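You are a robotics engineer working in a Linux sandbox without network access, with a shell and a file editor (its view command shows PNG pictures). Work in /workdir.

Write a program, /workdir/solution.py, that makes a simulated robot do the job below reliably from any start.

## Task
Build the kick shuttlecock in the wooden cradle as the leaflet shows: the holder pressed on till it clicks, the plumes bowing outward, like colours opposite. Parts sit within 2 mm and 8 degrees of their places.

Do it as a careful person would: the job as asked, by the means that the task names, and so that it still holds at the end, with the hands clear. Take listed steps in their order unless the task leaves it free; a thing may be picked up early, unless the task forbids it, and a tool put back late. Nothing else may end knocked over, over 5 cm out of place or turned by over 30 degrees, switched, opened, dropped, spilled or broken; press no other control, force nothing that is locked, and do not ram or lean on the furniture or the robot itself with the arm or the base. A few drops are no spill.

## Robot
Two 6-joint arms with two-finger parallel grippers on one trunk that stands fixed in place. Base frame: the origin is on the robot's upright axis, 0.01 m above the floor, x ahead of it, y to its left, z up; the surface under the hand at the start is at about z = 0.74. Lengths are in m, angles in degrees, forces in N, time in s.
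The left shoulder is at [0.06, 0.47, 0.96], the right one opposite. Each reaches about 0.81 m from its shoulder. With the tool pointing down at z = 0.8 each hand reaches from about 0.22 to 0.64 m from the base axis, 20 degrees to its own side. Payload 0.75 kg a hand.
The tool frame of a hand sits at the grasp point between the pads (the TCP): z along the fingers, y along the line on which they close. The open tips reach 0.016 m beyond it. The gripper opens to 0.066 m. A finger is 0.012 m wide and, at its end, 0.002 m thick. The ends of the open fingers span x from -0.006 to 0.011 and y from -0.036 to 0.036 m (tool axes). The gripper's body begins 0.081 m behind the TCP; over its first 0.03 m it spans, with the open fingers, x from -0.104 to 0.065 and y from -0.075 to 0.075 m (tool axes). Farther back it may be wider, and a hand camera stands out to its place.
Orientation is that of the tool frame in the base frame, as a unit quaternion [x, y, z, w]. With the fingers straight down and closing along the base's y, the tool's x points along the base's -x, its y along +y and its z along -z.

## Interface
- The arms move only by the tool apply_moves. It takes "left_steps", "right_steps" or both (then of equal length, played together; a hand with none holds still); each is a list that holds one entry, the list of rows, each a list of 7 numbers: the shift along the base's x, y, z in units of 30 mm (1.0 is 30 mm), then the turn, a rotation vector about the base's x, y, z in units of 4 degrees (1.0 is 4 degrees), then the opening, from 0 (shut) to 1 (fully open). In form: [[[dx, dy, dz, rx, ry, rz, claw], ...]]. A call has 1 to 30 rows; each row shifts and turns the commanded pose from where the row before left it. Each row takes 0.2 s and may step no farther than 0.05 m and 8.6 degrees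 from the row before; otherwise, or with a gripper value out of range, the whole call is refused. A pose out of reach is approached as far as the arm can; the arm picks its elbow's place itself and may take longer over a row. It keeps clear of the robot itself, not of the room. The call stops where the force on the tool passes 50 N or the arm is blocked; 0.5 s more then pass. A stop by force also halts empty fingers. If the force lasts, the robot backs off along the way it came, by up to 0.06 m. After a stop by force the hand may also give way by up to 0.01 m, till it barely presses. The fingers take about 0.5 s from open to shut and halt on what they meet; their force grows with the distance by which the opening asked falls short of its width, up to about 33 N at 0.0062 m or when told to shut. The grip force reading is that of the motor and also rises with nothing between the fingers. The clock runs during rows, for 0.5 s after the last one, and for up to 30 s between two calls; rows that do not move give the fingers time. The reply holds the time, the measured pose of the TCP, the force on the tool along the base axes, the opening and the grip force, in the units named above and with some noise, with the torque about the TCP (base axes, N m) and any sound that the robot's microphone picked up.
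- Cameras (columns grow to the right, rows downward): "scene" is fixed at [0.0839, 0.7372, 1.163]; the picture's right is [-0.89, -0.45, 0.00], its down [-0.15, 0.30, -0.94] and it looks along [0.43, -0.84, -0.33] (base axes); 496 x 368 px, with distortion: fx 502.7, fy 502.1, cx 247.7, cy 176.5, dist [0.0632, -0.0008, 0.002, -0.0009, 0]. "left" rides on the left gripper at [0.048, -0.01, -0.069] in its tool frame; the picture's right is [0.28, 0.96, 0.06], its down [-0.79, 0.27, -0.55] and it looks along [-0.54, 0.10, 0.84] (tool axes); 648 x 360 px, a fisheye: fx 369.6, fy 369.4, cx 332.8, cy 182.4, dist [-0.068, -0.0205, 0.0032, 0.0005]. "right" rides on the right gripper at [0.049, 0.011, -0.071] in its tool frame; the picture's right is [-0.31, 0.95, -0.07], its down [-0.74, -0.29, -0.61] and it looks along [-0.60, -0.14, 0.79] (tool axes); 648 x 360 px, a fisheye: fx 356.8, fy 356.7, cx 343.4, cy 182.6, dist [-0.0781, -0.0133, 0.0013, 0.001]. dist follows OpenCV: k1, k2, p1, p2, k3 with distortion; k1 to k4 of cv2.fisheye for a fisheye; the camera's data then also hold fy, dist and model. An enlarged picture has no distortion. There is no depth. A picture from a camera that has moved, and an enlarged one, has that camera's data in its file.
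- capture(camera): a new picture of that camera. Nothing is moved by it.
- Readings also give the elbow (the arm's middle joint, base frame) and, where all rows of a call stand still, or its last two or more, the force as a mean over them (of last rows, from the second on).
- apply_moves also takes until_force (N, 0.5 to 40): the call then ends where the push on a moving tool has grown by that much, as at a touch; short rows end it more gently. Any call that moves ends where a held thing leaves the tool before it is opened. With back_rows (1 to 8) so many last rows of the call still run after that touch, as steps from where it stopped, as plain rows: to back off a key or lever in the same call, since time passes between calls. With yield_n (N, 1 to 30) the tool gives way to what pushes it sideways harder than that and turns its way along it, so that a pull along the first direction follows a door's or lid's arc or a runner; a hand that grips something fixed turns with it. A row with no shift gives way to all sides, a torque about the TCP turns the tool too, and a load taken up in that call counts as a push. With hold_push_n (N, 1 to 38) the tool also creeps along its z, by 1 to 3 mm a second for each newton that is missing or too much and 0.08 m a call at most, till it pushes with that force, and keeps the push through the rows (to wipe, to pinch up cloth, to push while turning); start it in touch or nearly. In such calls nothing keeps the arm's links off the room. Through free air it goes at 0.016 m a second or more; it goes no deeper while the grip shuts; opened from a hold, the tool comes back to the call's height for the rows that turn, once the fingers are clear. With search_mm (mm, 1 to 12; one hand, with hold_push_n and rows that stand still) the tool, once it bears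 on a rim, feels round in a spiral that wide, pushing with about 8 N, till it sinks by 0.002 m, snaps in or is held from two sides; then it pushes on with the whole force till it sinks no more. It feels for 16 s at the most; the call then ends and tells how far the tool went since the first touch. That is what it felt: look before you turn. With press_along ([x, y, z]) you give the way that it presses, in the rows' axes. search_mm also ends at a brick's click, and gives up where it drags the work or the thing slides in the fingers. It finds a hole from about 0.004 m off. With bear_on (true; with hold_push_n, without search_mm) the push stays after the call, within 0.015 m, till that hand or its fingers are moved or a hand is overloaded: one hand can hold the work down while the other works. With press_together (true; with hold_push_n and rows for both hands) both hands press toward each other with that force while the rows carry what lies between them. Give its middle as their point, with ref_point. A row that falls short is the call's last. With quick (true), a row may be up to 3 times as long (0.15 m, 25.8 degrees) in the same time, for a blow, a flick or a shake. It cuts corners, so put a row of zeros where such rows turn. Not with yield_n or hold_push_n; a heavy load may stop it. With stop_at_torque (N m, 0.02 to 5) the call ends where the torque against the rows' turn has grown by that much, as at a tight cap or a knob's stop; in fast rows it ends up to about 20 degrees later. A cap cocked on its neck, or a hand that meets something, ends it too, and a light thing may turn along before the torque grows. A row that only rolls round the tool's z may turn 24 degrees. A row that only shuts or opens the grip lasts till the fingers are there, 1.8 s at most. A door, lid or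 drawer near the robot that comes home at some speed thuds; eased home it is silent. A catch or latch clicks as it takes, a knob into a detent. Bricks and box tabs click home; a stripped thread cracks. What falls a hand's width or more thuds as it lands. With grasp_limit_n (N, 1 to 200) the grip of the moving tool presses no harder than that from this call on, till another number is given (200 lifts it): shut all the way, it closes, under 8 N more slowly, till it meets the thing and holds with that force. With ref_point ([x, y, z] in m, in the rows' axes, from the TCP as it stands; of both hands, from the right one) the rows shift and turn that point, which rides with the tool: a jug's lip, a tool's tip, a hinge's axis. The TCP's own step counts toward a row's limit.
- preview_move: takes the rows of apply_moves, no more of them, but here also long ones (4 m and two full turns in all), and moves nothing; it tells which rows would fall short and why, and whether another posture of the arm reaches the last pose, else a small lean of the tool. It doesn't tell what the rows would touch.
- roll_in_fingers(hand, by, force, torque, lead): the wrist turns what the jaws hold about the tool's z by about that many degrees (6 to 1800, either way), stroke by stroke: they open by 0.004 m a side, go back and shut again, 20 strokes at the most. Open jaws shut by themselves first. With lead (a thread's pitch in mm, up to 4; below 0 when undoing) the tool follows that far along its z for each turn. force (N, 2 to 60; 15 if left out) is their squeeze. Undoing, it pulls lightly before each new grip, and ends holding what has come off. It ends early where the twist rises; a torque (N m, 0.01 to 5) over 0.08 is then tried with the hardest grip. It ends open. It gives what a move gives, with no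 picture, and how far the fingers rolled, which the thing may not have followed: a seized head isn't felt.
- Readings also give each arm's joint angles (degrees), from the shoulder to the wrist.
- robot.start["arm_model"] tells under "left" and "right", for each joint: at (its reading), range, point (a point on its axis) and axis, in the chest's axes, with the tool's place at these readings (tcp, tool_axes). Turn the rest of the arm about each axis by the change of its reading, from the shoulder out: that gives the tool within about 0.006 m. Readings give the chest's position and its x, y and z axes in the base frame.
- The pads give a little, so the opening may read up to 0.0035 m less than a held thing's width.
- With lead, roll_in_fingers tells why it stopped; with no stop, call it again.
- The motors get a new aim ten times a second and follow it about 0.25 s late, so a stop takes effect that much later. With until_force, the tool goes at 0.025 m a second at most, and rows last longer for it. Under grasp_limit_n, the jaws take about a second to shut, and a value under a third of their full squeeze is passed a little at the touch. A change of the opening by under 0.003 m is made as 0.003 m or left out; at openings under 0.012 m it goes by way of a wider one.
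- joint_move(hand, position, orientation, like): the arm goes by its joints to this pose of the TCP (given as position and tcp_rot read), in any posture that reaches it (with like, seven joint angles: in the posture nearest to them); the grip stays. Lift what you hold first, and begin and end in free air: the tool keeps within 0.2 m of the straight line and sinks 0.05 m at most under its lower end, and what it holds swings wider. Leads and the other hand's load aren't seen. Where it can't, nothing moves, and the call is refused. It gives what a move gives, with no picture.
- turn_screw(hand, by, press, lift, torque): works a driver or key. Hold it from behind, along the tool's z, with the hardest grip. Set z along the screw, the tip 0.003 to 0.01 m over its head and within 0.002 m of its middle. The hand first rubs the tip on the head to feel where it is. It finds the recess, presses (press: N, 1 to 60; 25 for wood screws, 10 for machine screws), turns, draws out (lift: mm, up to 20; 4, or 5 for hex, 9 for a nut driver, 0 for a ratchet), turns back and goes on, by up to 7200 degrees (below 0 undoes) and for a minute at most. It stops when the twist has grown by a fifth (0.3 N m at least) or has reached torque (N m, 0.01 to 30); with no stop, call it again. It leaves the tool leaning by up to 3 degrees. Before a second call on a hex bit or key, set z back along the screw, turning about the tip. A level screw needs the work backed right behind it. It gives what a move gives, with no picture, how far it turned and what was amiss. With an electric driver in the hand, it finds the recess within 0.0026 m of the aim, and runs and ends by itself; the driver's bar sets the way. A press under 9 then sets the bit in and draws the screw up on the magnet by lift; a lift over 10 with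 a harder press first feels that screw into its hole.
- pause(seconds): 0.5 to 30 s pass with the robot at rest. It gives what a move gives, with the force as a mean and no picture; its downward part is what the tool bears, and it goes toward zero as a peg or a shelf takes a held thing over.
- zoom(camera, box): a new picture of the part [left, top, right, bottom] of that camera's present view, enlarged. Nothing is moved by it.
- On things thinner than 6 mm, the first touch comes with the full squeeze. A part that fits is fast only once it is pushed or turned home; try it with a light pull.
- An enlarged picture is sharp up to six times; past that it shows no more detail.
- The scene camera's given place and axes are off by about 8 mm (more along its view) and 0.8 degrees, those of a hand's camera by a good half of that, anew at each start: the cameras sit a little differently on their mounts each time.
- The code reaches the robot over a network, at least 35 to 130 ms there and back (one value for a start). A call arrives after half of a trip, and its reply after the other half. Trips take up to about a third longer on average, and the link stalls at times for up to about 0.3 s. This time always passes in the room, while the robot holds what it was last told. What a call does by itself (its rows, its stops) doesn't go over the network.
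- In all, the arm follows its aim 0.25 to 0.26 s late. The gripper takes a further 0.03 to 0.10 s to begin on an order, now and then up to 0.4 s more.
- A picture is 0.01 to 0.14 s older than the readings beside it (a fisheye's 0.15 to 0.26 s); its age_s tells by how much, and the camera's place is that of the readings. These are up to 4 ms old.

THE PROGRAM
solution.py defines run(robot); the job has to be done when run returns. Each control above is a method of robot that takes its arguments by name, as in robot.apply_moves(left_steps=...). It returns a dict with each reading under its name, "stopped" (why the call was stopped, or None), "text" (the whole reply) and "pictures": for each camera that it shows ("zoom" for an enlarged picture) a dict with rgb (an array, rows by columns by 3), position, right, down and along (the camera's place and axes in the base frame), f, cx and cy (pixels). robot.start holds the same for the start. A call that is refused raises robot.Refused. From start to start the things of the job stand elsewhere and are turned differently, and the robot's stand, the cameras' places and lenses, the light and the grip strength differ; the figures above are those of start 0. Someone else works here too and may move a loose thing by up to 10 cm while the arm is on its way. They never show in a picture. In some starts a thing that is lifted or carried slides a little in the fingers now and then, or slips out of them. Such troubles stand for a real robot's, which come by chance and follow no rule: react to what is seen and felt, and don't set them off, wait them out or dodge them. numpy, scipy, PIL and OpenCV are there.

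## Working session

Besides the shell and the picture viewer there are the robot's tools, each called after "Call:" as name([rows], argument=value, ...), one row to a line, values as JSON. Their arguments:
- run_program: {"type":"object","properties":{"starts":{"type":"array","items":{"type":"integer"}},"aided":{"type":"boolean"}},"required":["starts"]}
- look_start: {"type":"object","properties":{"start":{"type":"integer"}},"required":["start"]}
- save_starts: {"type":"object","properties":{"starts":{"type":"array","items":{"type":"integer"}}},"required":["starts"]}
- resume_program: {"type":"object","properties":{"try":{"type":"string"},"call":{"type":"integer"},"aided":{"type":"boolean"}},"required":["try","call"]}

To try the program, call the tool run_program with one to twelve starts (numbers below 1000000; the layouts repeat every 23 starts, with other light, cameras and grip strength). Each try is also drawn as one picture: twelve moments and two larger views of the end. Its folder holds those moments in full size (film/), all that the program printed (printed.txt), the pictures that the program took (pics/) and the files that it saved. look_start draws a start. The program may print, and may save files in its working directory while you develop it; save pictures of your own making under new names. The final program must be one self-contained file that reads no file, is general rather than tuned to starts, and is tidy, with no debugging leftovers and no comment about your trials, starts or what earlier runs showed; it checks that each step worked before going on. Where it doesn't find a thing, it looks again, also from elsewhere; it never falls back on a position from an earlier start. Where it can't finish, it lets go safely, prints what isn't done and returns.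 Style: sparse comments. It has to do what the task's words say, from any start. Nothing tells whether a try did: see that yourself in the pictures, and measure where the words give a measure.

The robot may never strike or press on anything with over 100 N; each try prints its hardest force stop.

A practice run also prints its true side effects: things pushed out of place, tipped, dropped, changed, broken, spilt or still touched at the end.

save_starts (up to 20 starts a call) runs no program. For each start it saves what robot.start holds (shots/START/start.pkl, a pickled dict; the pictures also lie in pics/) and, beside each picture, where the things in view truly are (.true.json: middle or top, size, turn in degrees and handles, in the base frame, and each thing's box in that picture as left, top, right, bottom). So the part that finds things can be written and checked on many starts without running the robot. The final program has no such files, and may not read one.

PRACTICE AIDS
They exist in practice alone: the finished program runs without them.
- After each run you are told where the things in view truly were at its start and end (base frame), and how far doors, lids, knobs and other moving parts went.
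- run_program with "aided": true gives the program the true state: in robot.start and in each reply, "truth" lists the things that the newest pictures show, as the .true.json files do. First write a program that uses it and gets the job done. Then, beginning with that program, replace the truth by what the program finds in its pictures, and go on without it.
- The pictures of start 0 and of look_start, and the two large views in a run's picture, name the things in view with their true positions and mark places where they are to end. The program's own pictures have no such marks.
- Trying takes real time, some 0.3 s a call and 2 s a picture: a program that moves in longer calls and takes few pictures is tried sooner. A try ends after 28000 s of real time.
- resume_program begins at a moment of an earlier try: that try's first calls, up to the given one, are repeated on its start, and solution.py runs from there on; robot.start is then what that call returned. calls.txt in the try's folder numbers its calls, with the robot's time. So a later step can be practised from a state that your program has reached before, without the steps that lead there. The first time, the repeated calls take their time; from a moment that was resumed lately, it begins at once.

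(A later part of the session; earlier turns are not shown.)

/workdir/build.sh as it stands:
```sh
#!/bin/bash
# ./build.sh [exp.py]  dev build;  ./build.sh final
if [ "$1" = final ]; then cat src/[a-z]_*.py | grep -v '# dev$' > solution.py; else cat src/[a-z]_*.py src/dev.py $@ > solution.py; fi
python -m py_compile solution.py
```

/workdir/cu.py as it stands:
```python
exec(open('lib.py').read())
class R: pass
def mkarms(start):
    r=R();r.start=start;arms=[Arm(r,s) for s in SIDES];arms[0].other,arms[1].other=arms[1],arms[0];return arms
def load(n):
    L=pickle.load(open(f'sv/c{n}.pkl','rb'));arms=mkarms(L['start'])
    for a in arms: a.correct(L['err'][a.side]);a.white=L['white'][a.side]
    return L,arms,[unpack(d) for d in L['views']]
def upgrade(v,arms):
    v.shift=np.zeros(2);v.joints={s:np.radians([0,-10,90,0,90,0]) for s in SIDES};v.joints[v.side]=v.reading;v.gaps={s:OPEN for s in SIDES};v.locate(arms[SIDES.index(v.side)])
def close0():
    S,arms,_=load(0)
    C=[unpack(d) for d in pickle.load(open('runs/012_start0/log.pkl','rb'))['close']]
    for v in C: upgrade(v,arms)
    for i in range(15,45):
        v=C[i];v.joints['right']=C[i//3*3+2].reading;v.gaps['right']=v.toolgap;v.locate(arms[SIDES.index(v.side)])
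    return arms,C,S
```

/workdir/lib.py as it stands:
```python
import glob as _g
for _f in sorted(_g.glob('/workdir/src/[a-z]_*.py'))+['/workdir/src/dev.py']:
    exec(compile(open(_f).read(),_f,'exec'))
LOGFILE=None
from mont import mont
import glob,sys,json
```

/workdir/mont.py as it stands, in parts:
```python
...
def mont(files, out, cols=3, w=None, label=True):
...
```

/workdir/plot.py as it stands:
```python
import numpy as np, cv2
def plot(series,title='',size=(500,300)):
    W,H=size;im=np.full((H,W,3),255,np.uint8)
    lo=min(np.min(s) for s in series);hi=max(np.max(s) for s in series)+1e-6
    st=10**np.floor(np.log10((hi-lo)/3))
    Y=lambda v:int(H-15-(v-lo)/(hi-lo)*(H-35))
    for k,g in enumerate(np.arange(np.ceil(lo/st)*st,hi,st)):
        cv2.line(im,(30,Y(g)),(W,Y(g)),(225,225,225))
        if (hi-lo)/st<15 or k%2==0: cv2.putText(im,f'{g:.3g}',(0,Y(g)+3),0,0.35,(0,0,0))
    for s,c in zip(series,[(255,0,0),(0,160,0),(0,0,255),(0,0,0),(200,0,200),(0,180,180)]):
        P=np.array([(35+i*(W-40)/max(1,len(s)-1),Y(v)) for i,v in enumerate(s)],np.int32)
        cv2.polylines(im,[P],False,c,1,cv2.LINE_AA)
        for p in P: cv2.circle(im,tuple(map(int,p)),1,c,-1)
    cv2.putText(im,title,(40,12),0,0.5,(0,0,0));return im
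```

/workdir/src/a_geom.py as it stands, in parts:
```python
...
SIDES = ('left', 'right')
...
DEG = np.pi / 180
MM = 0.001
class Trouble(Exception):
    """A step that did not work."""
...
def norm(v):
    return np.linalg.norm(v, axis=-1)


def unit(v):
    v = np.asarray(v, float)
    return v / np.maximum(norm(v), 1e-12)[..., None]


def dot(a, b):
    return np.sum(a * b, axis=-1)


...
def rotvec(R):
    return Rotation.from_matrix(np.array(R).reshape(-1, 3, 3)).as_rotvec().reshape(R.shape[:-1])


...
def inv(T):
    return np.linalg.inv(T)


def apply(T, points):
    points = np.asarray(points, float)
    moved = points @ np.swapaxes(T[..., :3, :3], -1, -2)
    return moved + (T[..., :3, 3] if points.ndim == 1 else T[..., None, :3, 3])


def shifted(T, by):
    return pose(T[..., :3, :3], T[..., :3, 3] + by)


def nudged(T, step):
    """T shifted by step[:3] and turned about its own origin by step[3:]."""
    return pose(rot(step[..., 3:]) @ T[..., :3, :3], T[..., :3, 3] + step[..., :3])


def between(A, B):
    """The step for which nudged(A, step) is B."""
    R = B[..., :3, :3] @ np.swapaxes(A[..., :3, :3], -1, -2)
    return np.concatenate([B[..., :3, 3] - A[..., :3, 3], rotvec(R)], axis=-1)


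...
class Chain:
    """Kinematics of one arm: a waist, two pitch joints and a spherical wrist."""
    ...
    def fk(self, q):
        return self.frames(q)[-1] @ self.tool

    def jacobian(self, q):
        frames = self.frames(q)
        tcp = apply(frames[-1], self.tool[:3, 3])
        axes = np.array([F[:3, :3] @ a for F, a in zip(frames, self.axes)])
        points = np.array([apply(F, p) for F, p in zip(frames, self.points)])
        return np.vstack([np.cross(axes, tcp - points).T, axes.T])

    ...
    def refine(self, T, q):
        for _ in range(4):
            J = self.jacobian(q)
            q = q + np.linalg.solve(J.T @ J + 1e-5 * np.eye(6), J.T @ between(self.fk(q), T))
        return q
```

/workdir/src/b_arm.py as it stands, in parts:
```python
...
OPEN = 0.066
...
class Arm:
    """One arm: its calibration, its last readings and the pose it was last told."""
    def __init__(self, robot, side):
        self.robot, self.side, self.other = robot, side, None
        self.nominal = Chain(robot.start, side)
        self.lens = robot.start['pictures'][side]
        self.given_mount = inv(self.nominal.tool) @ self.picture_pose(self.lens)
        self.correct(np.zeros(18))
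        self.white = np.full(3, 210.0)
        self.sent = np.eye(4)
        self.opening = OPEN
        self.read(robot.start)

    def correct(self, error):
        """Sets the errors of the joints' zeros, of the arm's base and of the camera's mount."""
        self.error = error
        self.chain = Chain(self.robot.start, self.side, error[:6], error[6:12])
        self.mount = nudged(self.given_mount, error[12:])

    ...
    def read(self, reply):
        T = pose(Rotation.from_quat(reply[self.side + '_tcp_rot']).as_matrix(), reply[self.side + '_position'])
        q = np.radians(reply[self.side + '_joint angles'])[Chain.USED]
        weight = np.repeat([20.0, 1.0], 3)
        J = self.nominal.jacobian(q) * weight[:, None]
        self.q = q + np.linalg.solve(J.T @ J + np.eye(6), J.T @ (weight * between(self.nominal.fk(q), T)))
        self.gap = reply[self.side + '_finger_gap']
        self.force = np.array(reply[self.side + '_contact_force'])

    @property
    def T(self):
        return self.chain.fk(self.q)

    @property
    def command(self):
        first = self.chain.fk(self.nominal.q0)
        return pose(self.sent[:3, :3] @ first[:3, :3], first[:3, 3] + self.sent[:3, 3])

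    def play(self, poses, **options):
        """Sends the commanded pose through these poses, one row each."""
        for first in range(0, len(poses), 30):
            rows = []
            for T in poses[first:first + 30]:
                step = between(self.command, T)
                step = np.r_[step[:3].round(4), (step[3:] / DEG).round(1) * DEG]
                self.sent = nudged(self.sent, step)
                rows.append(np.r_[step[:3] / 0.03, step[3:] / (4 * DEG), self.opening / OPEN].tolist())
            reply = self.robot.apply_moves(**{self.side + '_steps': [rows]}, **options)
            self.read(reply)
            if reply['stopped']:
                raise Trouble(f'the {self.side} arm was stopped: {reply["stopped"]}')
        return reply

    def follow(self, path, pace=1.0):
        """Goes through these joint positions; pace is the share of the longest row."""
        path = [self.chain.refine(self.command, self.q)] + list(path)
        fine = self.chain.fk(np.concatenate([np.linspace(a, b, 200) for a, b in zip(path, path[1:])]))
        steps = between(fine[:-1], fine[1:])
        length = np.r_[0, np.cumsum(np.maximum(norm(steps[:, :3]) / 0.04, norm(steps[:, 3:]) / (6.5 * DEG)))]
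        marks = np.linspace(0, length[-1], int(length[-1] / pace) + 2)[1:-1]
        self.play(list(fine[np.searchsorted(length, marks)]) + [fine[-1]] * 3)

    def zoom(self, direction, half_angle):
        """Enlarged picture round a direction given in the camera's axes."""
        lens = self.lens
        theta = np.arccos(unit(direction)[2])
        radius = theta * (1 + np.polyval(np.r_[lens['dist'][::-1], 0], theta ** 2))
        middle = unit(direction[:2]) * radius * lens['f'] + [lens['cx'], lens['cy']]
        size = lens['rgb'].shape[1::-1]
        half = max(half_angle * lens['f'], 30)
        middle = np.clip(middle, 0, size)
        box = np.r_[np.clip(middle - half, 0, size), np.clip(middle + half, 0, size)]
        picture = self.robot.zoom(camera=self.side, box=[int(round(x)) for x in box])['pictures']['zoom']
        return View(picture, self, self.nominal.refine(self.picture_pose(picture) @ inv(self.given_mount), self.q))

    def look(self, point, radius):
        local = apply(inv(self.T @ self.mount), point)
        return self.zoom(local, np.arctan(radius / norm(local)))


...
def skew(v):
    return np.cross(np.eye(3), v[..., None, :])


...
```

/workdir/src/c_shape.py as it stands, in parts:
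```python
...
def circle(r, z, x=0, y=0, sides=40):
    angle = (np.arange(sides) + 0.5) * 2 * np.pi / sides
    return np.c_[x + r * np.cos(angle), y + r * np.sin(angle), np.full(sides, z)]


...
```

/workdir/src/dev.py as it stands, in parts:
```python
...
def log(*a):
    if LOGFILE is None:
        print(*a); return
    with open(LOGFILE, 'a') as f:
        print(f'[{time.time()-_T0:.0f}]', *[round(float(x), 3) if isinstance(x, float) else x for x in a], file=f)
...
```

View /workdir/v/m.png

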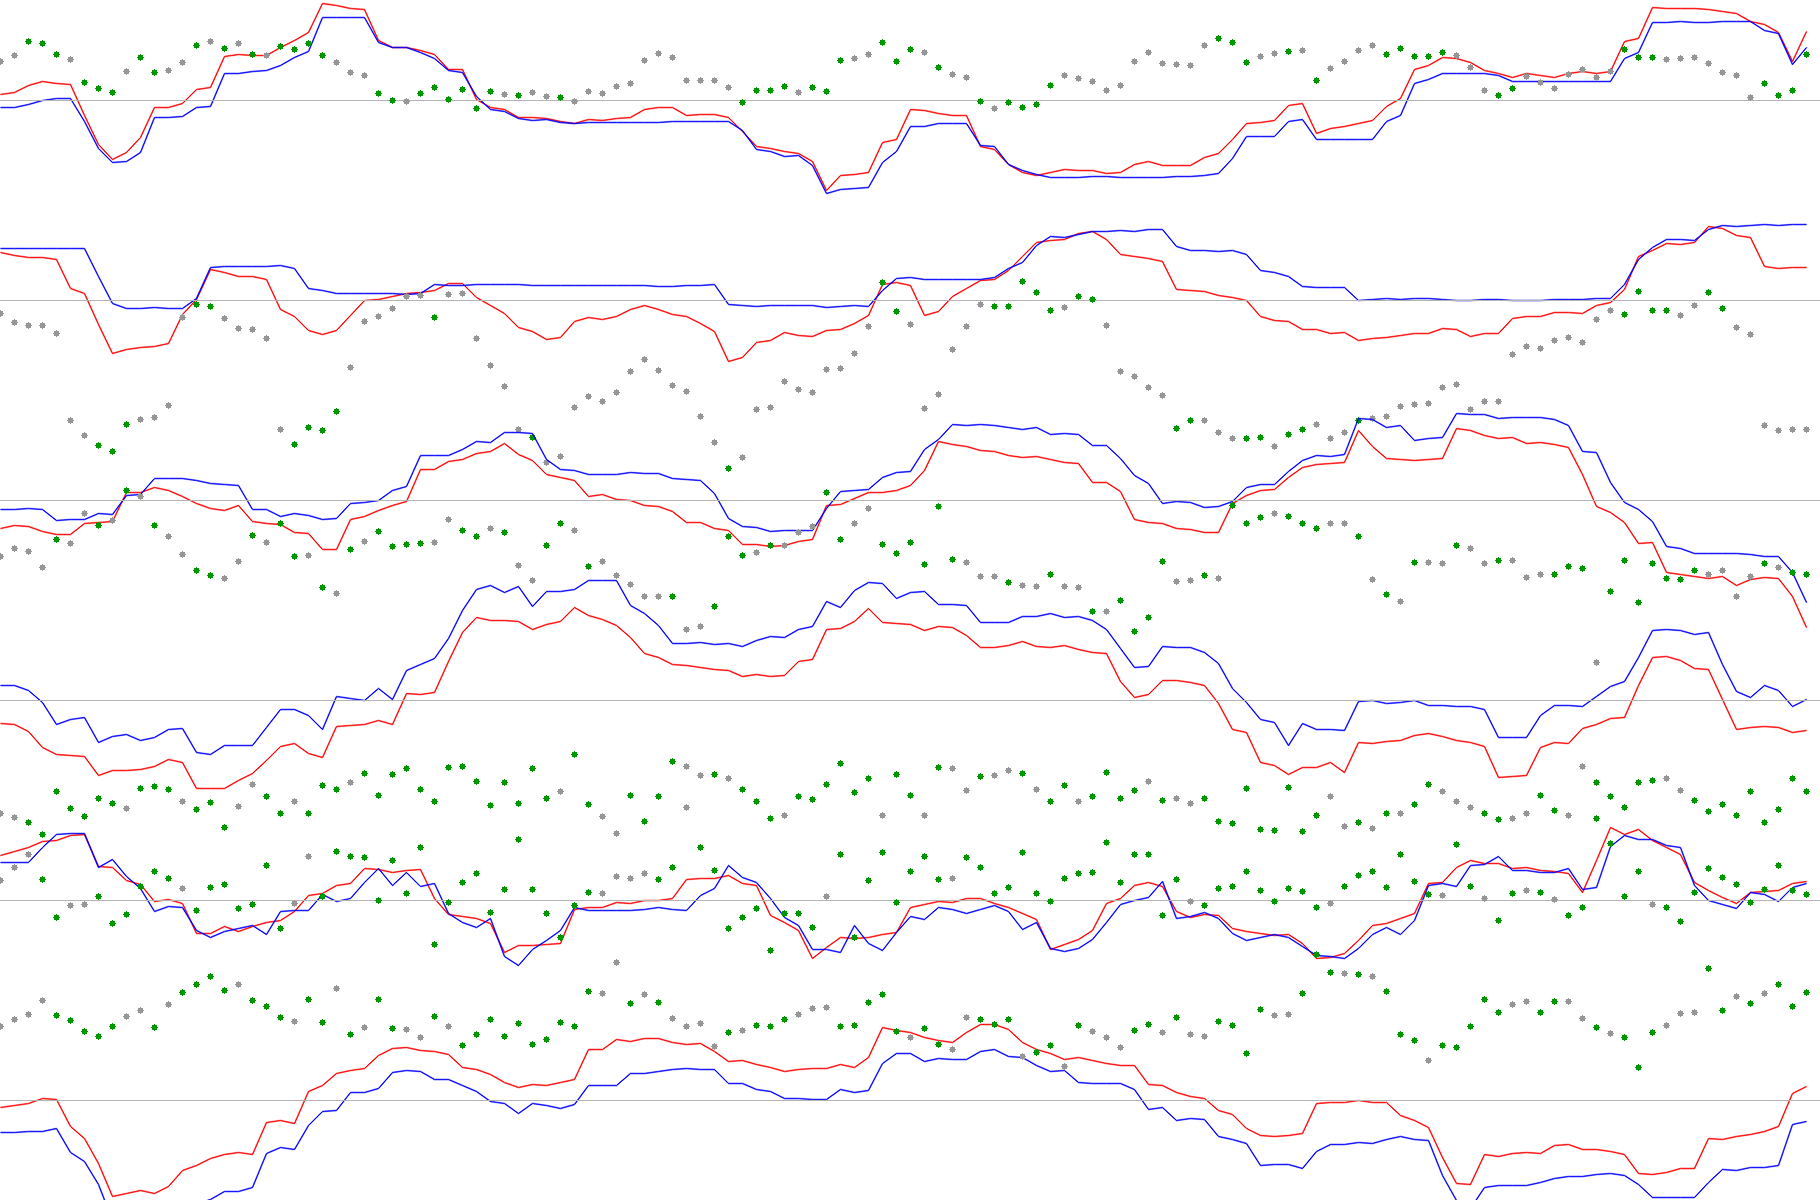

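```bash
cd /workdir && cat > t14.py <<'E'
exec(open('cu.py').read())
from plot import plot
ims=[]
for n in (0,2):
  L=pickle.load(open(f'sv/c{n}.pkl','rb'));a=mkarms(L['start'])[1];D=np.load(f'runs/016_start{n}/D.npy')
  Ji=inv(a.chain.jacobian(D[:,0].mean(0)))
  e=(D[:,2]-D[:,0])[:,3:];d=np.linalg.solve(Ji[3:,3:],e.T).T/DEG;print(d.mean(0),d.std(0));d-=d.mean(0)
  print('autocorr',[(d[k:]*d[:-k]).mean(0)/d.var(0) for k in (1,2,4,8)])
  T=a.chain.fk(D[:,0]);R=Rotation.from_matrix(T[:,:3,:3])
  st=between(T[:-1],T[1:])[:,3:]/DEG;got=st+np.diff(d,axis=0)
  for k in range(3):
    im=np.full((400,400,3),255,np.uint8)
    for g in range(0,400,50): cv2.line(im,(g,0),(g,400),(220,220,220));cv2.line(im,(0,g),(400,g),(220,220,220))
    for i,(x,y) in enumerate(zip(st[:,k],got[:,k])): cv2.circle(im,(int(200+100*x),int(200-100*y)),2,(255,0,0) if (i+1)%40<20 else (0,0,255),-1)
    ims.append(im)
  for name,X in [(s,R.as_euler(s,degrees=True)) for s in ('xyz','zyx','ZYZ','ZXZ','yxz','zxy')]+[('rv',R.as_rotvec(degrees=True)),('q',R.as_quat(canonical=True)*100),('m',T[:,:3,:3].reshape(-1,9)*100)]:
    out=[]
    for x in X.T:
      P=np.arange(.3,1.5,.01);c=np.array([norm(abs((np.exp(2j*np.pi*x/p)[:,None]*d).mean(0))) for p in P]);out.append(f'{P[c.argmax()]:.2f}:{c.max():.2f}')
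    print(name,*out)
mont(ims,'v/m.png',3)
E
python t14.py
```

```text
[0.47 0.35 0.44] [0.15 0.17 0.18]
autocorr [array([0.25, 0.39, 0.63]), array([0.05, 0.22, 0.46]), array([0.08, 0.13, 0.18]), array([ 0.06,  0.05, -0.09])]
xyz 1.41:0.03 0.50:0.04 0.50:0.03
zyx 0.96:0.03 0.33:0.04 0.99:0.03
ZYZ 0.36:0.04 0.50:0.03 0.31:0.03
ZXZ 0.36:0.04 0.50:0.03 0.31:0.03
yxz 0.50:0.04 0.32:0.03 1.28:0.03
zxy 0.85:0.04 1.06:0.03 1.32:0.03
rv 0.71:0.04 1.33:0.03 0.38:0.04
q 0.80:0.03 1.20:0.03 1.35:0.03 1.20:0.03
m 0.75:0.03 0.44:0.03 0.53:0.04 0.90:0.04 0.63:0.03 0.47:0.03 0.73:0.04 0.56:0.03 0.46:0.03Traceback (most recent call last):
  File "/workdir/t14.py", line 5, in <module>
    L=pickle.load(open(f'sv/c{n}.pkl','rb'));a=mkarms(L['start'])[1];D=np.load(f'runs/016_start{n}/D.npy')
                                               ~~~~~~^^^^^^^^^^^^
  File "<string>", line 4, in mkarms
TypeError: 'scipy.spatial.transform._rotation.Rotation' object is not callable
```

View /workdir/v/m.png

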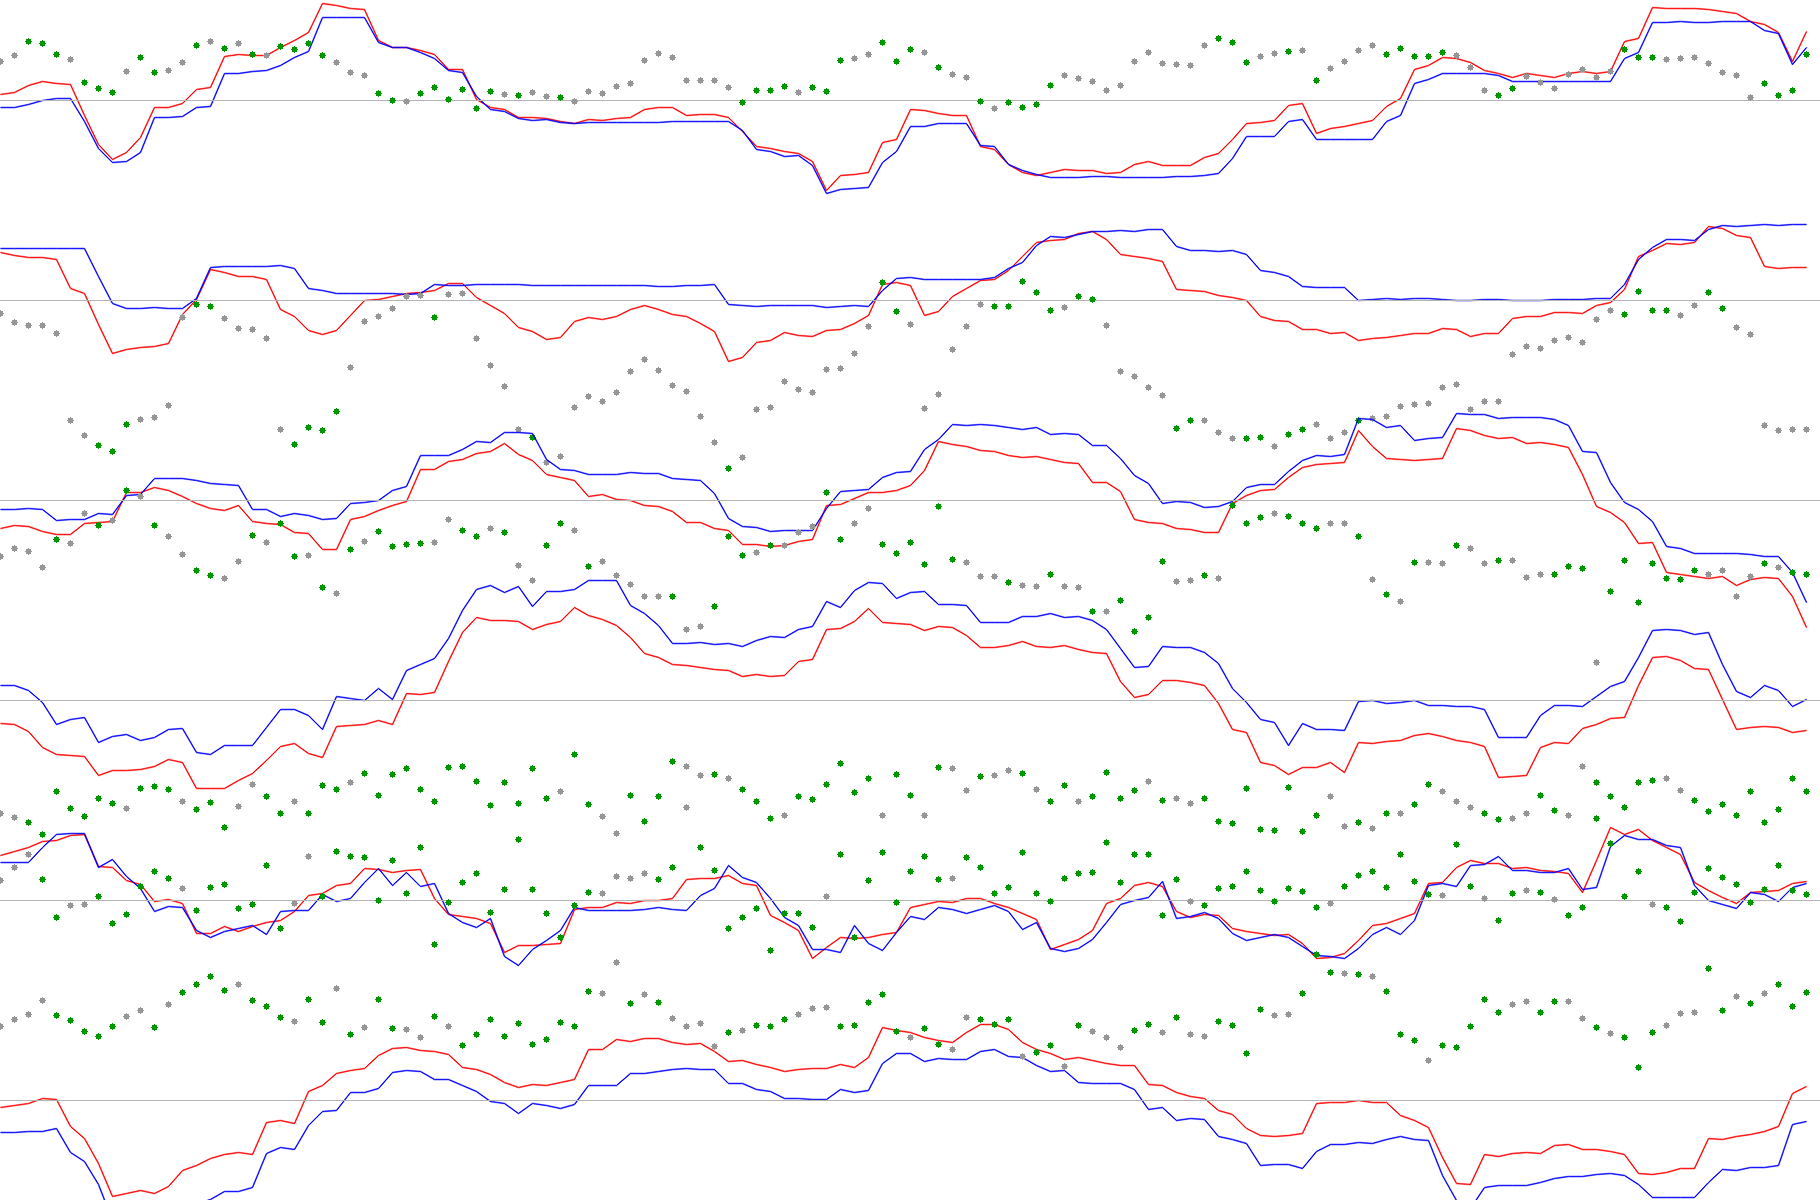

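```bash
cd /workdir && cat > t14.py <<'E'
exec(open('cu.py').read())
for n in (0,2):
  L=pickle.load(open(f'sv/c{n}.pkl','rb'));a=mkarms(L['start'])[1];D=np.load(f'runs/016_start{n}/D.npy')
  lead=(D[:,0]-D[:,1])/DEG;st=np.diff(D[:,0],axis=0)/DEG;mv=(D[1:,1]-D[:-1,2])/DEG
  tau=np.array([a.chain.jacobian(d[1]).T@d[4] for d in D])
  for j in (2,3,4,5):
    X=np.c_[st,mv[:,:2],lead[:-1]-lead.mean(0)];c,*_=np.linalg.lstsq(X,mv[:,j],rcond=None);print(n,j,c[:6],c[6:8],c[8:],(mv[:,j]-X@c).std().round(2))
  print(np.corrcoef(np.diff(lead,axis=0).T))
  print('tau',tau.mean(0),tau.std(0),[np.polyfit(lead[:,j],tau[:,j],1)[0].round(2) for j in range(6)],[np.corrcoef(lead[:,j],tau[:,j])[0,1].round(2) for j in range(6)])
  print('tau moving',[(tau[1:][mv[:,j]>.15,j].mean().round(2),tau[1:][mv[:,j]<-.15,j].mean().round(2),tau[1:][mv[:,j]<-.15,j].std().round(2)) for j in range(6)])
E
python t14.py | sed 's/np.float64//g'; sed -n 8,10p runs/016_start0/calls.txt
```

```text
0 2 [ 0.03  0.17  0.62 -0.01  0.08 -0.05] [-0.03 -0.24] [0.06 0.09 0.42 0.1  0.06 0.01] 0.17
0 3 [ 0.48 -0.05  0.02  0.84 -0.05  0.04] [-0.57  0.08] [ 0.19 -0.02  0.01  0.78 -0.03  0.03] 0.16
0 4 [-0.12 -0.27 -0.05  0.01  0.71  0.06] [0.13 0.44] [-0.08 -0.09  0.   -0.16  0.75 -0.07] 0.22
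0 5 [-0.21  0.01  0.01  0.01  0.03  0.7 ] [0.3  0.04] [-0.11  0.   -0.05  0.01  0.03  0.52] 0.15
[[ 1.    0.   -0.04 -0.28  0.08  0.11]
 [ 0.    1.   -0.22  0.07  0.29  0.03]
 [-0.04 -0.22  1.    0.02 -0.38 -0.07]
 [-0.28  0.07  0.02  1.    0.06 -0.44]
 [ 0.08  0.29 -0.38  0.06  1.   -0.03]
 [ 0.11  0.03 -0.07 -0.44 -0.03  1.  ]]
tau [ 0.04  0.37  0.16  0.    0.   -0.01] [0.33 0.96 1.55 0.09 1.1  0.05] [(-0.49), (-0.61), (-2.54), (-0.09), (-1.52), (-0.11)] [(-0.31), (-0.39), (-0.54), (-0.19), (-0.38), (-0.52)]
tau moving [((-0.14), (0.2), (0.3)), ((0.28), (0.56), (0.79)), ((-1.41), (1.7), (0.75)), ((-0.01), (0.0), (0.09)), ((0.32), (-0.31), (1.05)), ((-0.04), (0.04), (0.03))]
2 2 [ 0.04  0.18  0.79 -0.05  0.12  0.  ] [-0.03 -0.31] [ 0.01  0.1   0.49  0.07  0.05 -0.03] 0.17
2 3 [ 0.33 -0.03  0.01  0.82 -0.06 -0.  ] [-0.48 -0.02] [ 0.17  0.    0.04  0.78 -0.    0.06] 0.15
2 4 [-0.02 -0.21 -0.16  0.    0.79 -0.05] [-0.02  0.47] [ 0.07 -0.09  0.01 -0.07  0.78  0.08] 0.24
2 5 [-0.07  0.01 -0.02 -0.    0.03  0.69] [0.16 0.03] [ 0.04  0.01 -0.08  0.03  0.02  0.6 ] 0.17
[[ 1.   -0.02 -0.07 -0.16  0.01 -0.02]
 [-0.02  1.   -0.28  0.06  0.22  0.06]
 [-0.07 -0.28  1.    0.09 -0.48 -0.14]
 [-0.16  0.06  0.09  1.    0.08 -0.42]
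 [ 0.01  0.22 -0.48  0.08  1.    0.04]
 [-0.02  0.06 -0.14 -0.42  0.04  1.  ]]
tau [-0.01  0.41  0.12 -0.01 -0.05 -0.  ] [0.38 0.85 1.37 0.1  1.02 0.05] [(-0.73), (-0.65), (-1.77), (-0.04), (-1.7), (-0.1)] [(-0.43), (-0.48), (-0.34), (-0.08), (-0.48), (-0.48)]
tau moving [((-0.19), (0.14), (0.28)), ((0.13), (0.45), (0.8)), ((-1.0), (1.03), (1.19)), ((-0.02), (0.01), (0.1)), ((0.22), (-0.35), (0.92)), ((-0.03), (0.02), (0.05))]
8 12.7 s apply_moves
9 13.7 s apply_moves
10 14.7 s apply_moves
```

```bash
cd /workdir && cat > t14.py <<'E'
exec(open('cu.py').read())
for n in (0,2):
  L=pickle.load(open(f'sv/c{n}.pkl','rb'));a=mkarms(L['start'])[1];D=np.load(f'runs/016_start{n}/D.npy')
  Ji=inv(a.chain.jacobian(D[:,0].mean(0)))
  e=(D[:,2]-D[:,0])[:,3:];d=np.linalg.solve(Ji[3:,3:],e.T).T/DEG;d-=d.mean(0)
  T0=a.chain.fk(D[:,0])[:,:3,:3];sent=T0@a.chain.tool[:3,:3].T
  a.correct(L['err']['right'])
  for lab,T in (('nom',T0),('cal',sent@a.chain.fk(a.nominal.q0)[:3,:3])):
   Q=Rotation.from_matrix(T)
   for name,X in [(s,Q.as_euler(s,degrees=True)) for s in ('xyz','zyx','ZYZ','yxz','zxy')]+[('rv',Q.as_rotvec(degrees=True)),('q',Q.as_quat(canonical=True)*100),('m',T.reshape(-1,9)*100)]:
    out=[]
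    for x in X.T:
      P=1/np.arange(.7,12,.03);c=np.array([norm(abs((np.exp(2j*np.pi*x/p)[:,None]*d).mean(0))) for p in P]);out.append(f'{P[c.argmax()]:.2f}:{c.max()*1000:.0f}')
    print(n,lab,name,*out)
  st=np.array([rotvec(B@A.T) for A,B in zip(T0,T0[1:])])/DEG;dd=np.diff(d,axis=0)
  for lo,hi in ((0,.2),(.2,.35),(.35,.6),(.6,1),(1,5)):
    m=(norm(st)>=lo)&(norm(st)<hi);print(lo,m.sum(),dd[m].std(0),dot(dd[m],unit(st[m])).mean().round(2))
E
python t14.py | sed 's/np.float64//g'
```

```text
0 nom xyz 0.09:36 0.11:43 0.26:36
0 nom zyx 0.40:31 0.33:42 0.12:32
0 nom ZYZ 0.36:42 0.50:32 0.31:34
0 nom yxz 0.50:41 0.09:34 0.10:36
0 nom zxy 0.85:36 0.11:32 0.20:32
0 nom rv 0.70:36 0.20:29 0.13:42
0 nom q 0.10:35 0.18:33 0.27:37 0.20:31
0 nom m 0.10:35 0.08:34 0.53:44 0.10:44 0.26:36 0.47:32 0.16:42 0.14:49 0.10:34
0 cal xyz 0.09:42 0.11:46 0.26:35
0 cal zyx 0.43:31 0.34:41 0.13:33
0 cal ZYZ 0.09:33 0.50:37 0.15:40
0 cal yxz 0.50:34 0.14:38 0.09:38
0 cal zxy 0.11:37 0.13:31 0.24:34
0 cal rv 0.16:36 0.10:35 0.10:44
0 cal q 0.10:34 0.23:35 0.28:35 0.09:33
0 cal m 0.10:34 0.29:38 0.55:41 0.10:43 0.12:34 0.17:34 0.11:50 0.13:37 0.46:33
0 18 [0.11 0.14 0.08] -0.08
0.2 35 [0.2  0.15 0.15] -0.09
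0.35 58 [0.16 0.19 0.15] -0.04
0.6 67 [0.2  0.22 0.16] -0.11
1 81 [0.18 0.19 0.17] -0.11
2 nom xyz 0.16:41 0.22:34 0.08:33
2 nom zyx 0.10:35 0.53:36 0.10:30
2 nom ZYZ 0.10:37 0.08:33 0.12:38
2 nom yxz 0.14:37 0.18:34 0.13:47
2 nom zxy 0.42:35 0.15:37 1.32:41
2 nom rv 0.97:32 0.10:42 0.09:36
2 nom q 0.09:37 0.12:37 0.09:38 0.12:32
2 nom m 0.34:42 0.15:35 0.87:37 0.10:45 0.55:31 0.11:35 0.09:35 0.14:42 0.10:37
2 cal xyz 0.08:34 0.11:39 0.81:39
2 cal zyx 0.10:38 0.11:36 0.09:34
2 cal ZYZ 0.11:46 0.10:35 0.12:35
2 cal yxz 0.52:34 0.18:39 0.28:41
2 cal zxy 0.09:35 0.14:36 1.32:39
2 cal rv 0.97:33 0.13:36 0.13:39
2 cal q 0.11:39 0.10:31 0.10:35 0.45:41
2 cal m 0.38:37 0.11:37 0.85:34 0.10:37 0.37:30 0.11:35 0.12:37 0.32:39 0.09:36
0 15 [0.1  0.11 0.08] -0.1
0.2 38 [0.17 0.18 0.13] -0.1
0.35 57 [0.19 0.22 0.15] -0.05
0.6 68 [0.18 0.22 0.17] -0.11
1 81 [0.19 0.2  0.22] -0.1
```

```bash
cd /workdir && cat > exp/fric.py <<'E'
def run(robot):
    arms=[Arm(robot,s) for s in SIDES];arms[0].other,arms[1].other=arms[1],arms[0]
    a=arms[1];arms[0].follow([np.radians([0,-10,90,0,90,0])])
    q=np.radians([45,48,55,0,45,0]);a.follow([q]);log(a.T[:3,3],a.T[:3,2])
    rng=np.random.default_rng(0);D=[];qc=q.copy();way=np.ones(6);C=a.command
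    W=lambda q:apply(a.chain.fk(q),[0,0,-.2])
    for k in range(260):
        way=np.where(rng.random(6)<.12,-way,way);way=np.where(abs(qc-q)>2.5*DEG,np.sign(q-qc),way)
        new=qc+way*rng.choice([0,.06,.12,.25,.5,1],6,p=[.15,.3,.2,.15,.1,.1])*DEG
        n=1 if k%40<20 else 5
        r=a.play([shifted(C,W(x)-W(q)) for x in list(np.linspace(qc,new,n+1)[1:])+[new]]);qc=new
        D.append((a.chain.refine(a.command,q),a.q,a.q,np.radians(r['right_joint angles'])[Chain.USED],np.r_[a.force,r['right_torque']]))
    np.save('D.npy',np.array(D))
E
./build.sh exp/fric.py; cat > t14.py <<'E'
import numpy as np,cv2,sys
D=np.degrees(np.load(sys.argv[1]+'/D.npy'))
im=np.full((6*170,1560,3),255,np.uint8)
for j in range(6):
    for k,c in ((0,(0,0,255)),(2,(255,0,0))):
        y=D[:130,k,j]-D[:130,k,j].mean();P=np.c_[np.arange(130)*12,170*j+85-y*30].astype(np.int32);cv2.polylines(im,[P],False,c,1,cv2.LINE_AA)
cv2.imwrite('v/m.png',im)
lead=(D[:,0]-D[:,2])[1:];mv=np.diff(D[:,2],axis=0)
for j in range(6):
    print(j,*[f'{lead[m,j].mean():.2f}±{lead[m,j].std():.2f}({m.sum()})' for s in (1,-1) for lo,hi in ((.06,.2),(.2,.5),(.5,3)) for m in [(s*mv[:,j]>lo)&(s*mv[:,j]<hi)]],'stuck',np.percentile(lead[abs(mv[:,j])<.05,j],[1,99]).round(2))
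E
```

```text
(no output)
```

Call:
run_program(starts=[0], aided=true)

```text
start 0: the program ran to its end; ended at 366 s after 262 calls; force stops 0; side effects: none; picture: runs/017_start0/film.png
truly, at the start (base frame, m): rubber foot middle [0.358, -0.084, 0.753], turned -109.0 degrees; steel washer middle [0.487, 0.064, 0.758], turned -73.0 degrees; red disc middle [0.418, 0.065, 0.759], turned 81.0 degrees; yellow disc middle [0.556, 0.064, 0.759], turned -72.0 degrees; pink plume middle [0.586, -0.059, 0.743], turned 7.0 degrees; green plume middle [0.415, 0.192, 0.743], turned 28.0 degrees; pink plume middle [0.646, -0.075, 0.743], turned -14.0 degrees; green plume middle [0.669, -0.19, 0.743], turned 123.0 degrees; feather holder middle [0.274, -0.198, 0.753], turned 111.0 degrees; peg board middle [0.493, 0.065, 0.752], turned -90.0 degrees; feather block middle [0.504, -0.173, 0.751], turned -110.0 degrees; tension disc middle [0.533, 0.152, 0.76], turned 95.0 degrees; tension disc middle [0.527, 0.215, 0.76], turned 95.0 degrees; tension buffer middle [0.602, 0.159, 0.754], turned 95.0 degrees; brass pillar middle [0.596, 0.222, 0.762], turned 95.0 degrees; parts board middle [0.604, 0.191, 0.753], turned -85.0 degrees
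truly, at the end (base frame, m): rubber foot middle [0.358, -0.084, 0.753], turned -109.0 degrees; steel washer middle [0.487, 0.064, 0.758], turned -73.0 degrees; red disc middle [0.418, 0.065, 0.759], turned 81.0 degrees; yellow disc middle [0.556, 0.064, 0.759], turned -72.0 degrees; pink plume middle [0.586, -0.059, 0.743], turned 7.0 degrees; green plume middle [0.415, 0.192, 0.743], turned 28.0 degrees; pink plume middle [0.646, -0.075, 0.743], turned -14.0 degrees; green plume middle [0.669, -0.19, 0.743], turned 123.0 degrees; feather holder middle [0.274, -0.198, 0.753], turned 111.0 degrees; peg board middle [0.493, 0.065, 0.752], turned -90.0 degrees; tension disc middle [0.533, 0.152, 0.76], turned 95.0 degrees; feather block middle [0.504, -0.173, 0.751], turned -110.0 degrees; tension buffer middle [0.602, 0.159, 0.754], turned 95.0 degrees; thread guide middle [0.677, 0.166, 0.778], turned 95.0 degrees; tension disc middle [0.527, 0.215, 0.76], turned 95.0 degrees; parts board middle [0.604, 0.191, 0.753], turned -85.0 degrees
```

```bash
cd /workdir && python t14.py runs/017_start0 2>/dev/null
```

```text
0 0.52±0.06(18) 0.51±0.04(14) 0.49±0.06(16) 0.01±0.04(28) 0.01±0.04(16) 0.07±0.07(14) stuck [-0.09  0.62]
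1 0.33±0.19(20) 0.40±0.09(8) 0.38±0.10(6) -1.23±0.25(23) -1.30±0.09(9) -1.35±0.16(6) stuck [-1.5   0.53]
2 -0.95±0.21(26) -0.91±0.17(31) -0.95±0.18(12) -1.73±0.30(20) -1.76±0.26(28) -1.71±0.26(11) stuck [-2.01 -0.6 ]
3 -1.03±0.06(45) -1.03±0.07(14) -1.03±0.06(12) -1.20±0.08(31) -1.22±0.07(16) -1.17±0.08(13) stuck [-1.39 -0.91]
4 0.78±0.12(38) 0.77±0.14(35) 0.77±0.16(27) 0.61±0.14(33) 0.57±0.16(37) 0.57±0.12(27) stuck [0.35 1.06]
5 1.32±0.11(25) 1.32±0.08(19) 1.34±0.08(20) 0.77±0.10(29) 0.79±0.08(23) 0.76±0.09(19) stuck [0.65 1.47]
```

View /workdir/v/m.png

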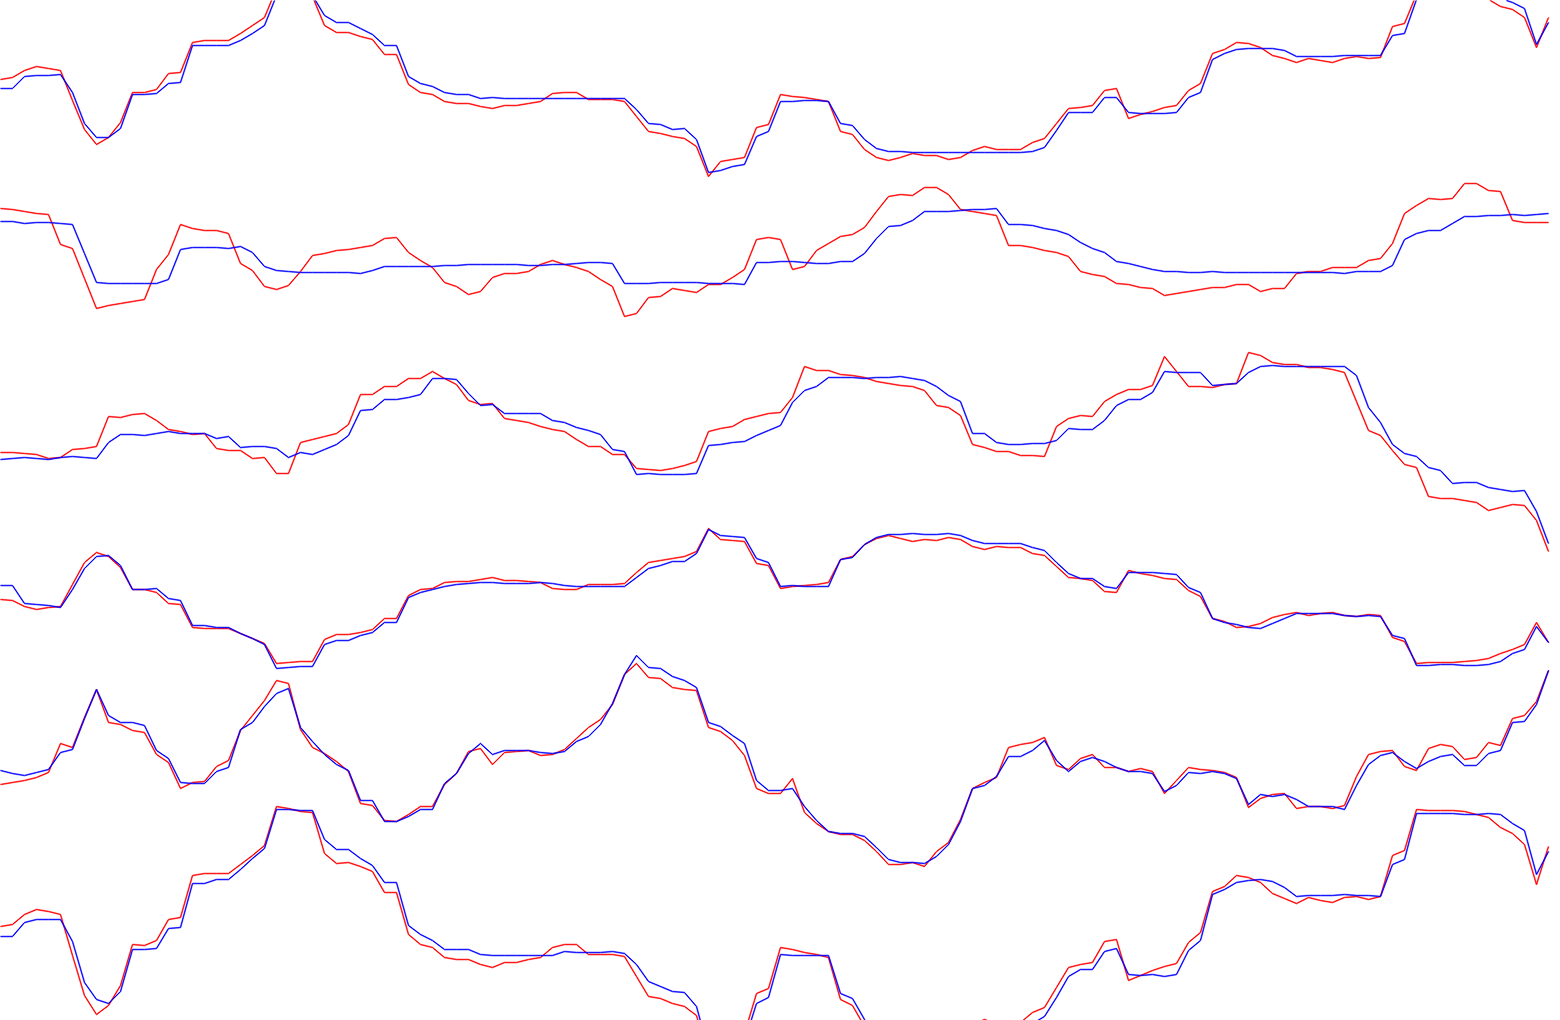

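```bash
cd /workdir
python - <<'E'
s=open('src/b_arm.py').read()
a=s.index("    def play(self");b=s.index("    def zoom(self")
s=s[:a]+'''    @property
    def aim(self):
        return self.chain.refine(self.command, self.q)

    def play(self, poses, **options):
        """Sends the commanded pose through these poses, one row each, and keeps track of the dead bands."""
        before, aim = self.q, self.aim
        for first in range(0, len(poses), 30):
            rows = []
            for T in poses[first:first + 30]:
                step = between(self.command, T)
                step = np.r_[step[:3].round(4), (step[3:] / DEG).round(1) * DEG]
                self.sent = nudged(self.sent, step)
                rows.append(np.r_[step[:3] / 0.03, step[3:] / (4 * DEG), self.opening / OPEN].tolist())
            reply = self.robot.apply_moves(**{self.side + '_steps': [rows]}, **options)
            self.read(reply)
            if reply['stopped']:
                raise Trouble(f'the {self.side} arm was stopped: {reply["stopped"]}')
        lead, moved, told = self.aim - self.q, self.q - before, self.aim - aim
        if np.abs(moved).max() > 3 * DEG:
            strain = aim - before - self.band.mean(0)
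            for T in poses:
                new = self.chain.refine(T, aim)
                aim, strain = new, np.clip(strain + new - aim, -self.slack, self.slack)
            self.band = lead - strain + np.outer([-1, 1], self.slack)
        else:
            way = np.sign(moved) * (np.abs(moved) > 0.1 * DEG) * (moved * told > 0)
            self.band = np.where([(way < 0) | (lead < self.band[0]), (way > 0) | (lead > self.band[1])], lead, self.band)
        return reply

    @property
    def slack(self):
        """Half of each joint's dead band, on the safe side; it grows with the joint's load."""
        out = norm(self.chain.links(self.q)[2, :2] - self.chain.shoulder[:2])
        return np.array([0.2, 0.15 + 1.0 * out, 0.3, 0.07, 0.08, 0.15]) * DEG

    def follow(self, path, pace=1.0):
        """Goes through these joint positions; pace is the share of the longest row."""
        path = [self.aim] + list(path)
        fine = self.chain.fk(np.concatenate([np.linspace(a, b, 200) for a, b in zip(path, path[1:])]))
        steps = between(fine[:-1], fine[1:])
        length = np.r_[0, np.cumsum(np.maximum(norm(steps[:, :3]) / 0.04, norm(steps[:, 3:]) / (6.5 * DEG)))]
        marks = np.linspace(0, length[-1], int(length[-1] / pace) + 2)[1:-1]
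        self.play(list(fine[np.searchsorted(length, marks)]) + [fine[-1]] * 3)

    def glide(self, goal, row=4 * MM, **options):
        """A straight move in which each joint is told to lead by its dead band."""
        step = between(self.T, goal)
        count = int(max(norm(step[:3]) / row, norm(step[3:]) / (2 * DEG))) + 1
        path = np.array([self.chain.refine(nudged(self.T, step * k / count), self.q) for k in range(count + 1)])
        need = path[-1] - self.q
        lead = np.select([need < -0.12 * DEG, need > 0.12 * DEG], self.band, self.aim - self.q)
        return self.play(self.chain.fk(np.r_[path, path[-1:]] + lead), **options)

    def creep(self, point, miss, within):
        """A small move of a point of the tool. Rows that turn are imprecise, so it looks for a pure shift."""
        rng = np.random.default_rng(0)
        J = self.chain.jacobian(self.q)
        effect = J[:3] - skew(self.T[:3, :3] @ point) @ J[3:]
        told = inv(self.chain.jacobian(self.aim))[:, :3]
        room = self.band - (self.aim - self.q)
        best = np.zeros((1, 3))
        for spread in np.geomspace(norm(miss) + 4 * MM, 0.1 * MM, 6):
            shifts = np.r_[best, np.resize(best, (1500, 3)) + rng.normal(0, spread, (1500, 3))].round(4)
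            change = shifts @ told.T
            idle = np.clip(change, *room)
            cost = norm(((change - idle) @ effect.T - miss) / within) ** 2
            cost += (0.12 * idle) ** 2 @ norm(effect.T / within) ** 2
            best = shifts[np.argsort(cost)[:30]]
        self.play([shifted(self.command, best[0])] * 2)

    def settle(self, goal, point, within, tries=8):
        """Brings a point of the tool to where the goal pose has it; within is the tolerance on each axis."""
        for _ in range(tries):
            miss = apply(goal, point) - apply(self.T, point)
            if norm(miss) > 5 * MM or norm(between(self.T, goal)[3:]) > 2 * DEG:
                self.glide(goal)
            elif norm(miss / within) > 1:
                self.creep(point, miss, within)
            else:
                break
            self.trace.append((apply(goal, point) - apply(self.T, point)) / MM)  # dev
        return apply(goal, point) - apply(self.T, point)

'''+s[b:]
s=s.replace("""        self.read(robot.start)
""","""        self.read(robot.start)
        self.band = np.outer([-1, 1], self.slack)
        self.trace = []  # dev
""")
open('src/b_arm.py','w').write(s)
s=open('src/a_geom.py').read()
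s=s.replace("""    def jacobian(self, q):""","""    def links(self, q):
        \"\"\"Shoulder, elbow and wrist.\"\"\"
        frames = self.frames(q)
        return np.stack([apply(frames[i], self.points[i]) for i in (1, 2, 4)], axis=-2)

    def jacobian(self, q):""")
open('src/a_geom.py','w').write(s)
E
cat > exp/servo.py <<'E'
def run(robot):
    import os
    n=int(os.getcwd().split('start')[-1]);L=pickle.load(open(f'/workdir/sv/c{n}.pkl','rb'))
    arms=[Arm(robot,s) for s in SIDES];arms[0].other,arms[1].other=arms[1],arms[0]
    for a in arms: a.correct(L['err'][a.side])
    rng=np.random.default_rng(0);P=np.array([3.5,0,12])*MM
    for a,qs in zip(arms,([[45,50,45,0,55,0],[30,10,95,20,70,40]],[[45,38,65,-30,45,90],[30,45,60,70,60,-20]])):
      a.other.follow([np.radians([0,-10,90,0,90,0])])
      for q in qs:
        a.follow([np.radians(q)]);log(a.T[:3,3],a.T[:3,2],a.band.mean(0)/DEG);T0=a.T
        for k in range(4):
            up=nudged(T0,np.r_[rng.normal(0,5*MM,2),.03,rng.normal(0,DEG,3)]);a.glide(up);log('up',between(a.T,up)[:3]/MM)
            g=shifted(T0,np.r_[rng.normal(0,3*MM,2),0])
            for lab,d in (('in',(0,0,0)),('fix',np.r_[rng.normal(0,1,2),-2]),('fix',np.r_[rng.normal(0,.6,2),0]),('dn',(0,0,-3)),('dn',(0,0,-4))):
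                g=shifted(g,np.array(d)*MM);a.trace=[];a.settle(g,P,np.array([.3,.3,.8])*MM)
                log(lab,' '.join(f'{norm(t[:2]):.1f}/{t[2]:.1f}' for t in a.trace),'ang',norm(between(a.T,g)[3:]/DEG).round(1))
        log('band',np.diff(a.band,axis=0)[0]/2/DEG,a.slack/DEG)
E
./build.sh exp/servo.py
```

```text
(no output)
```

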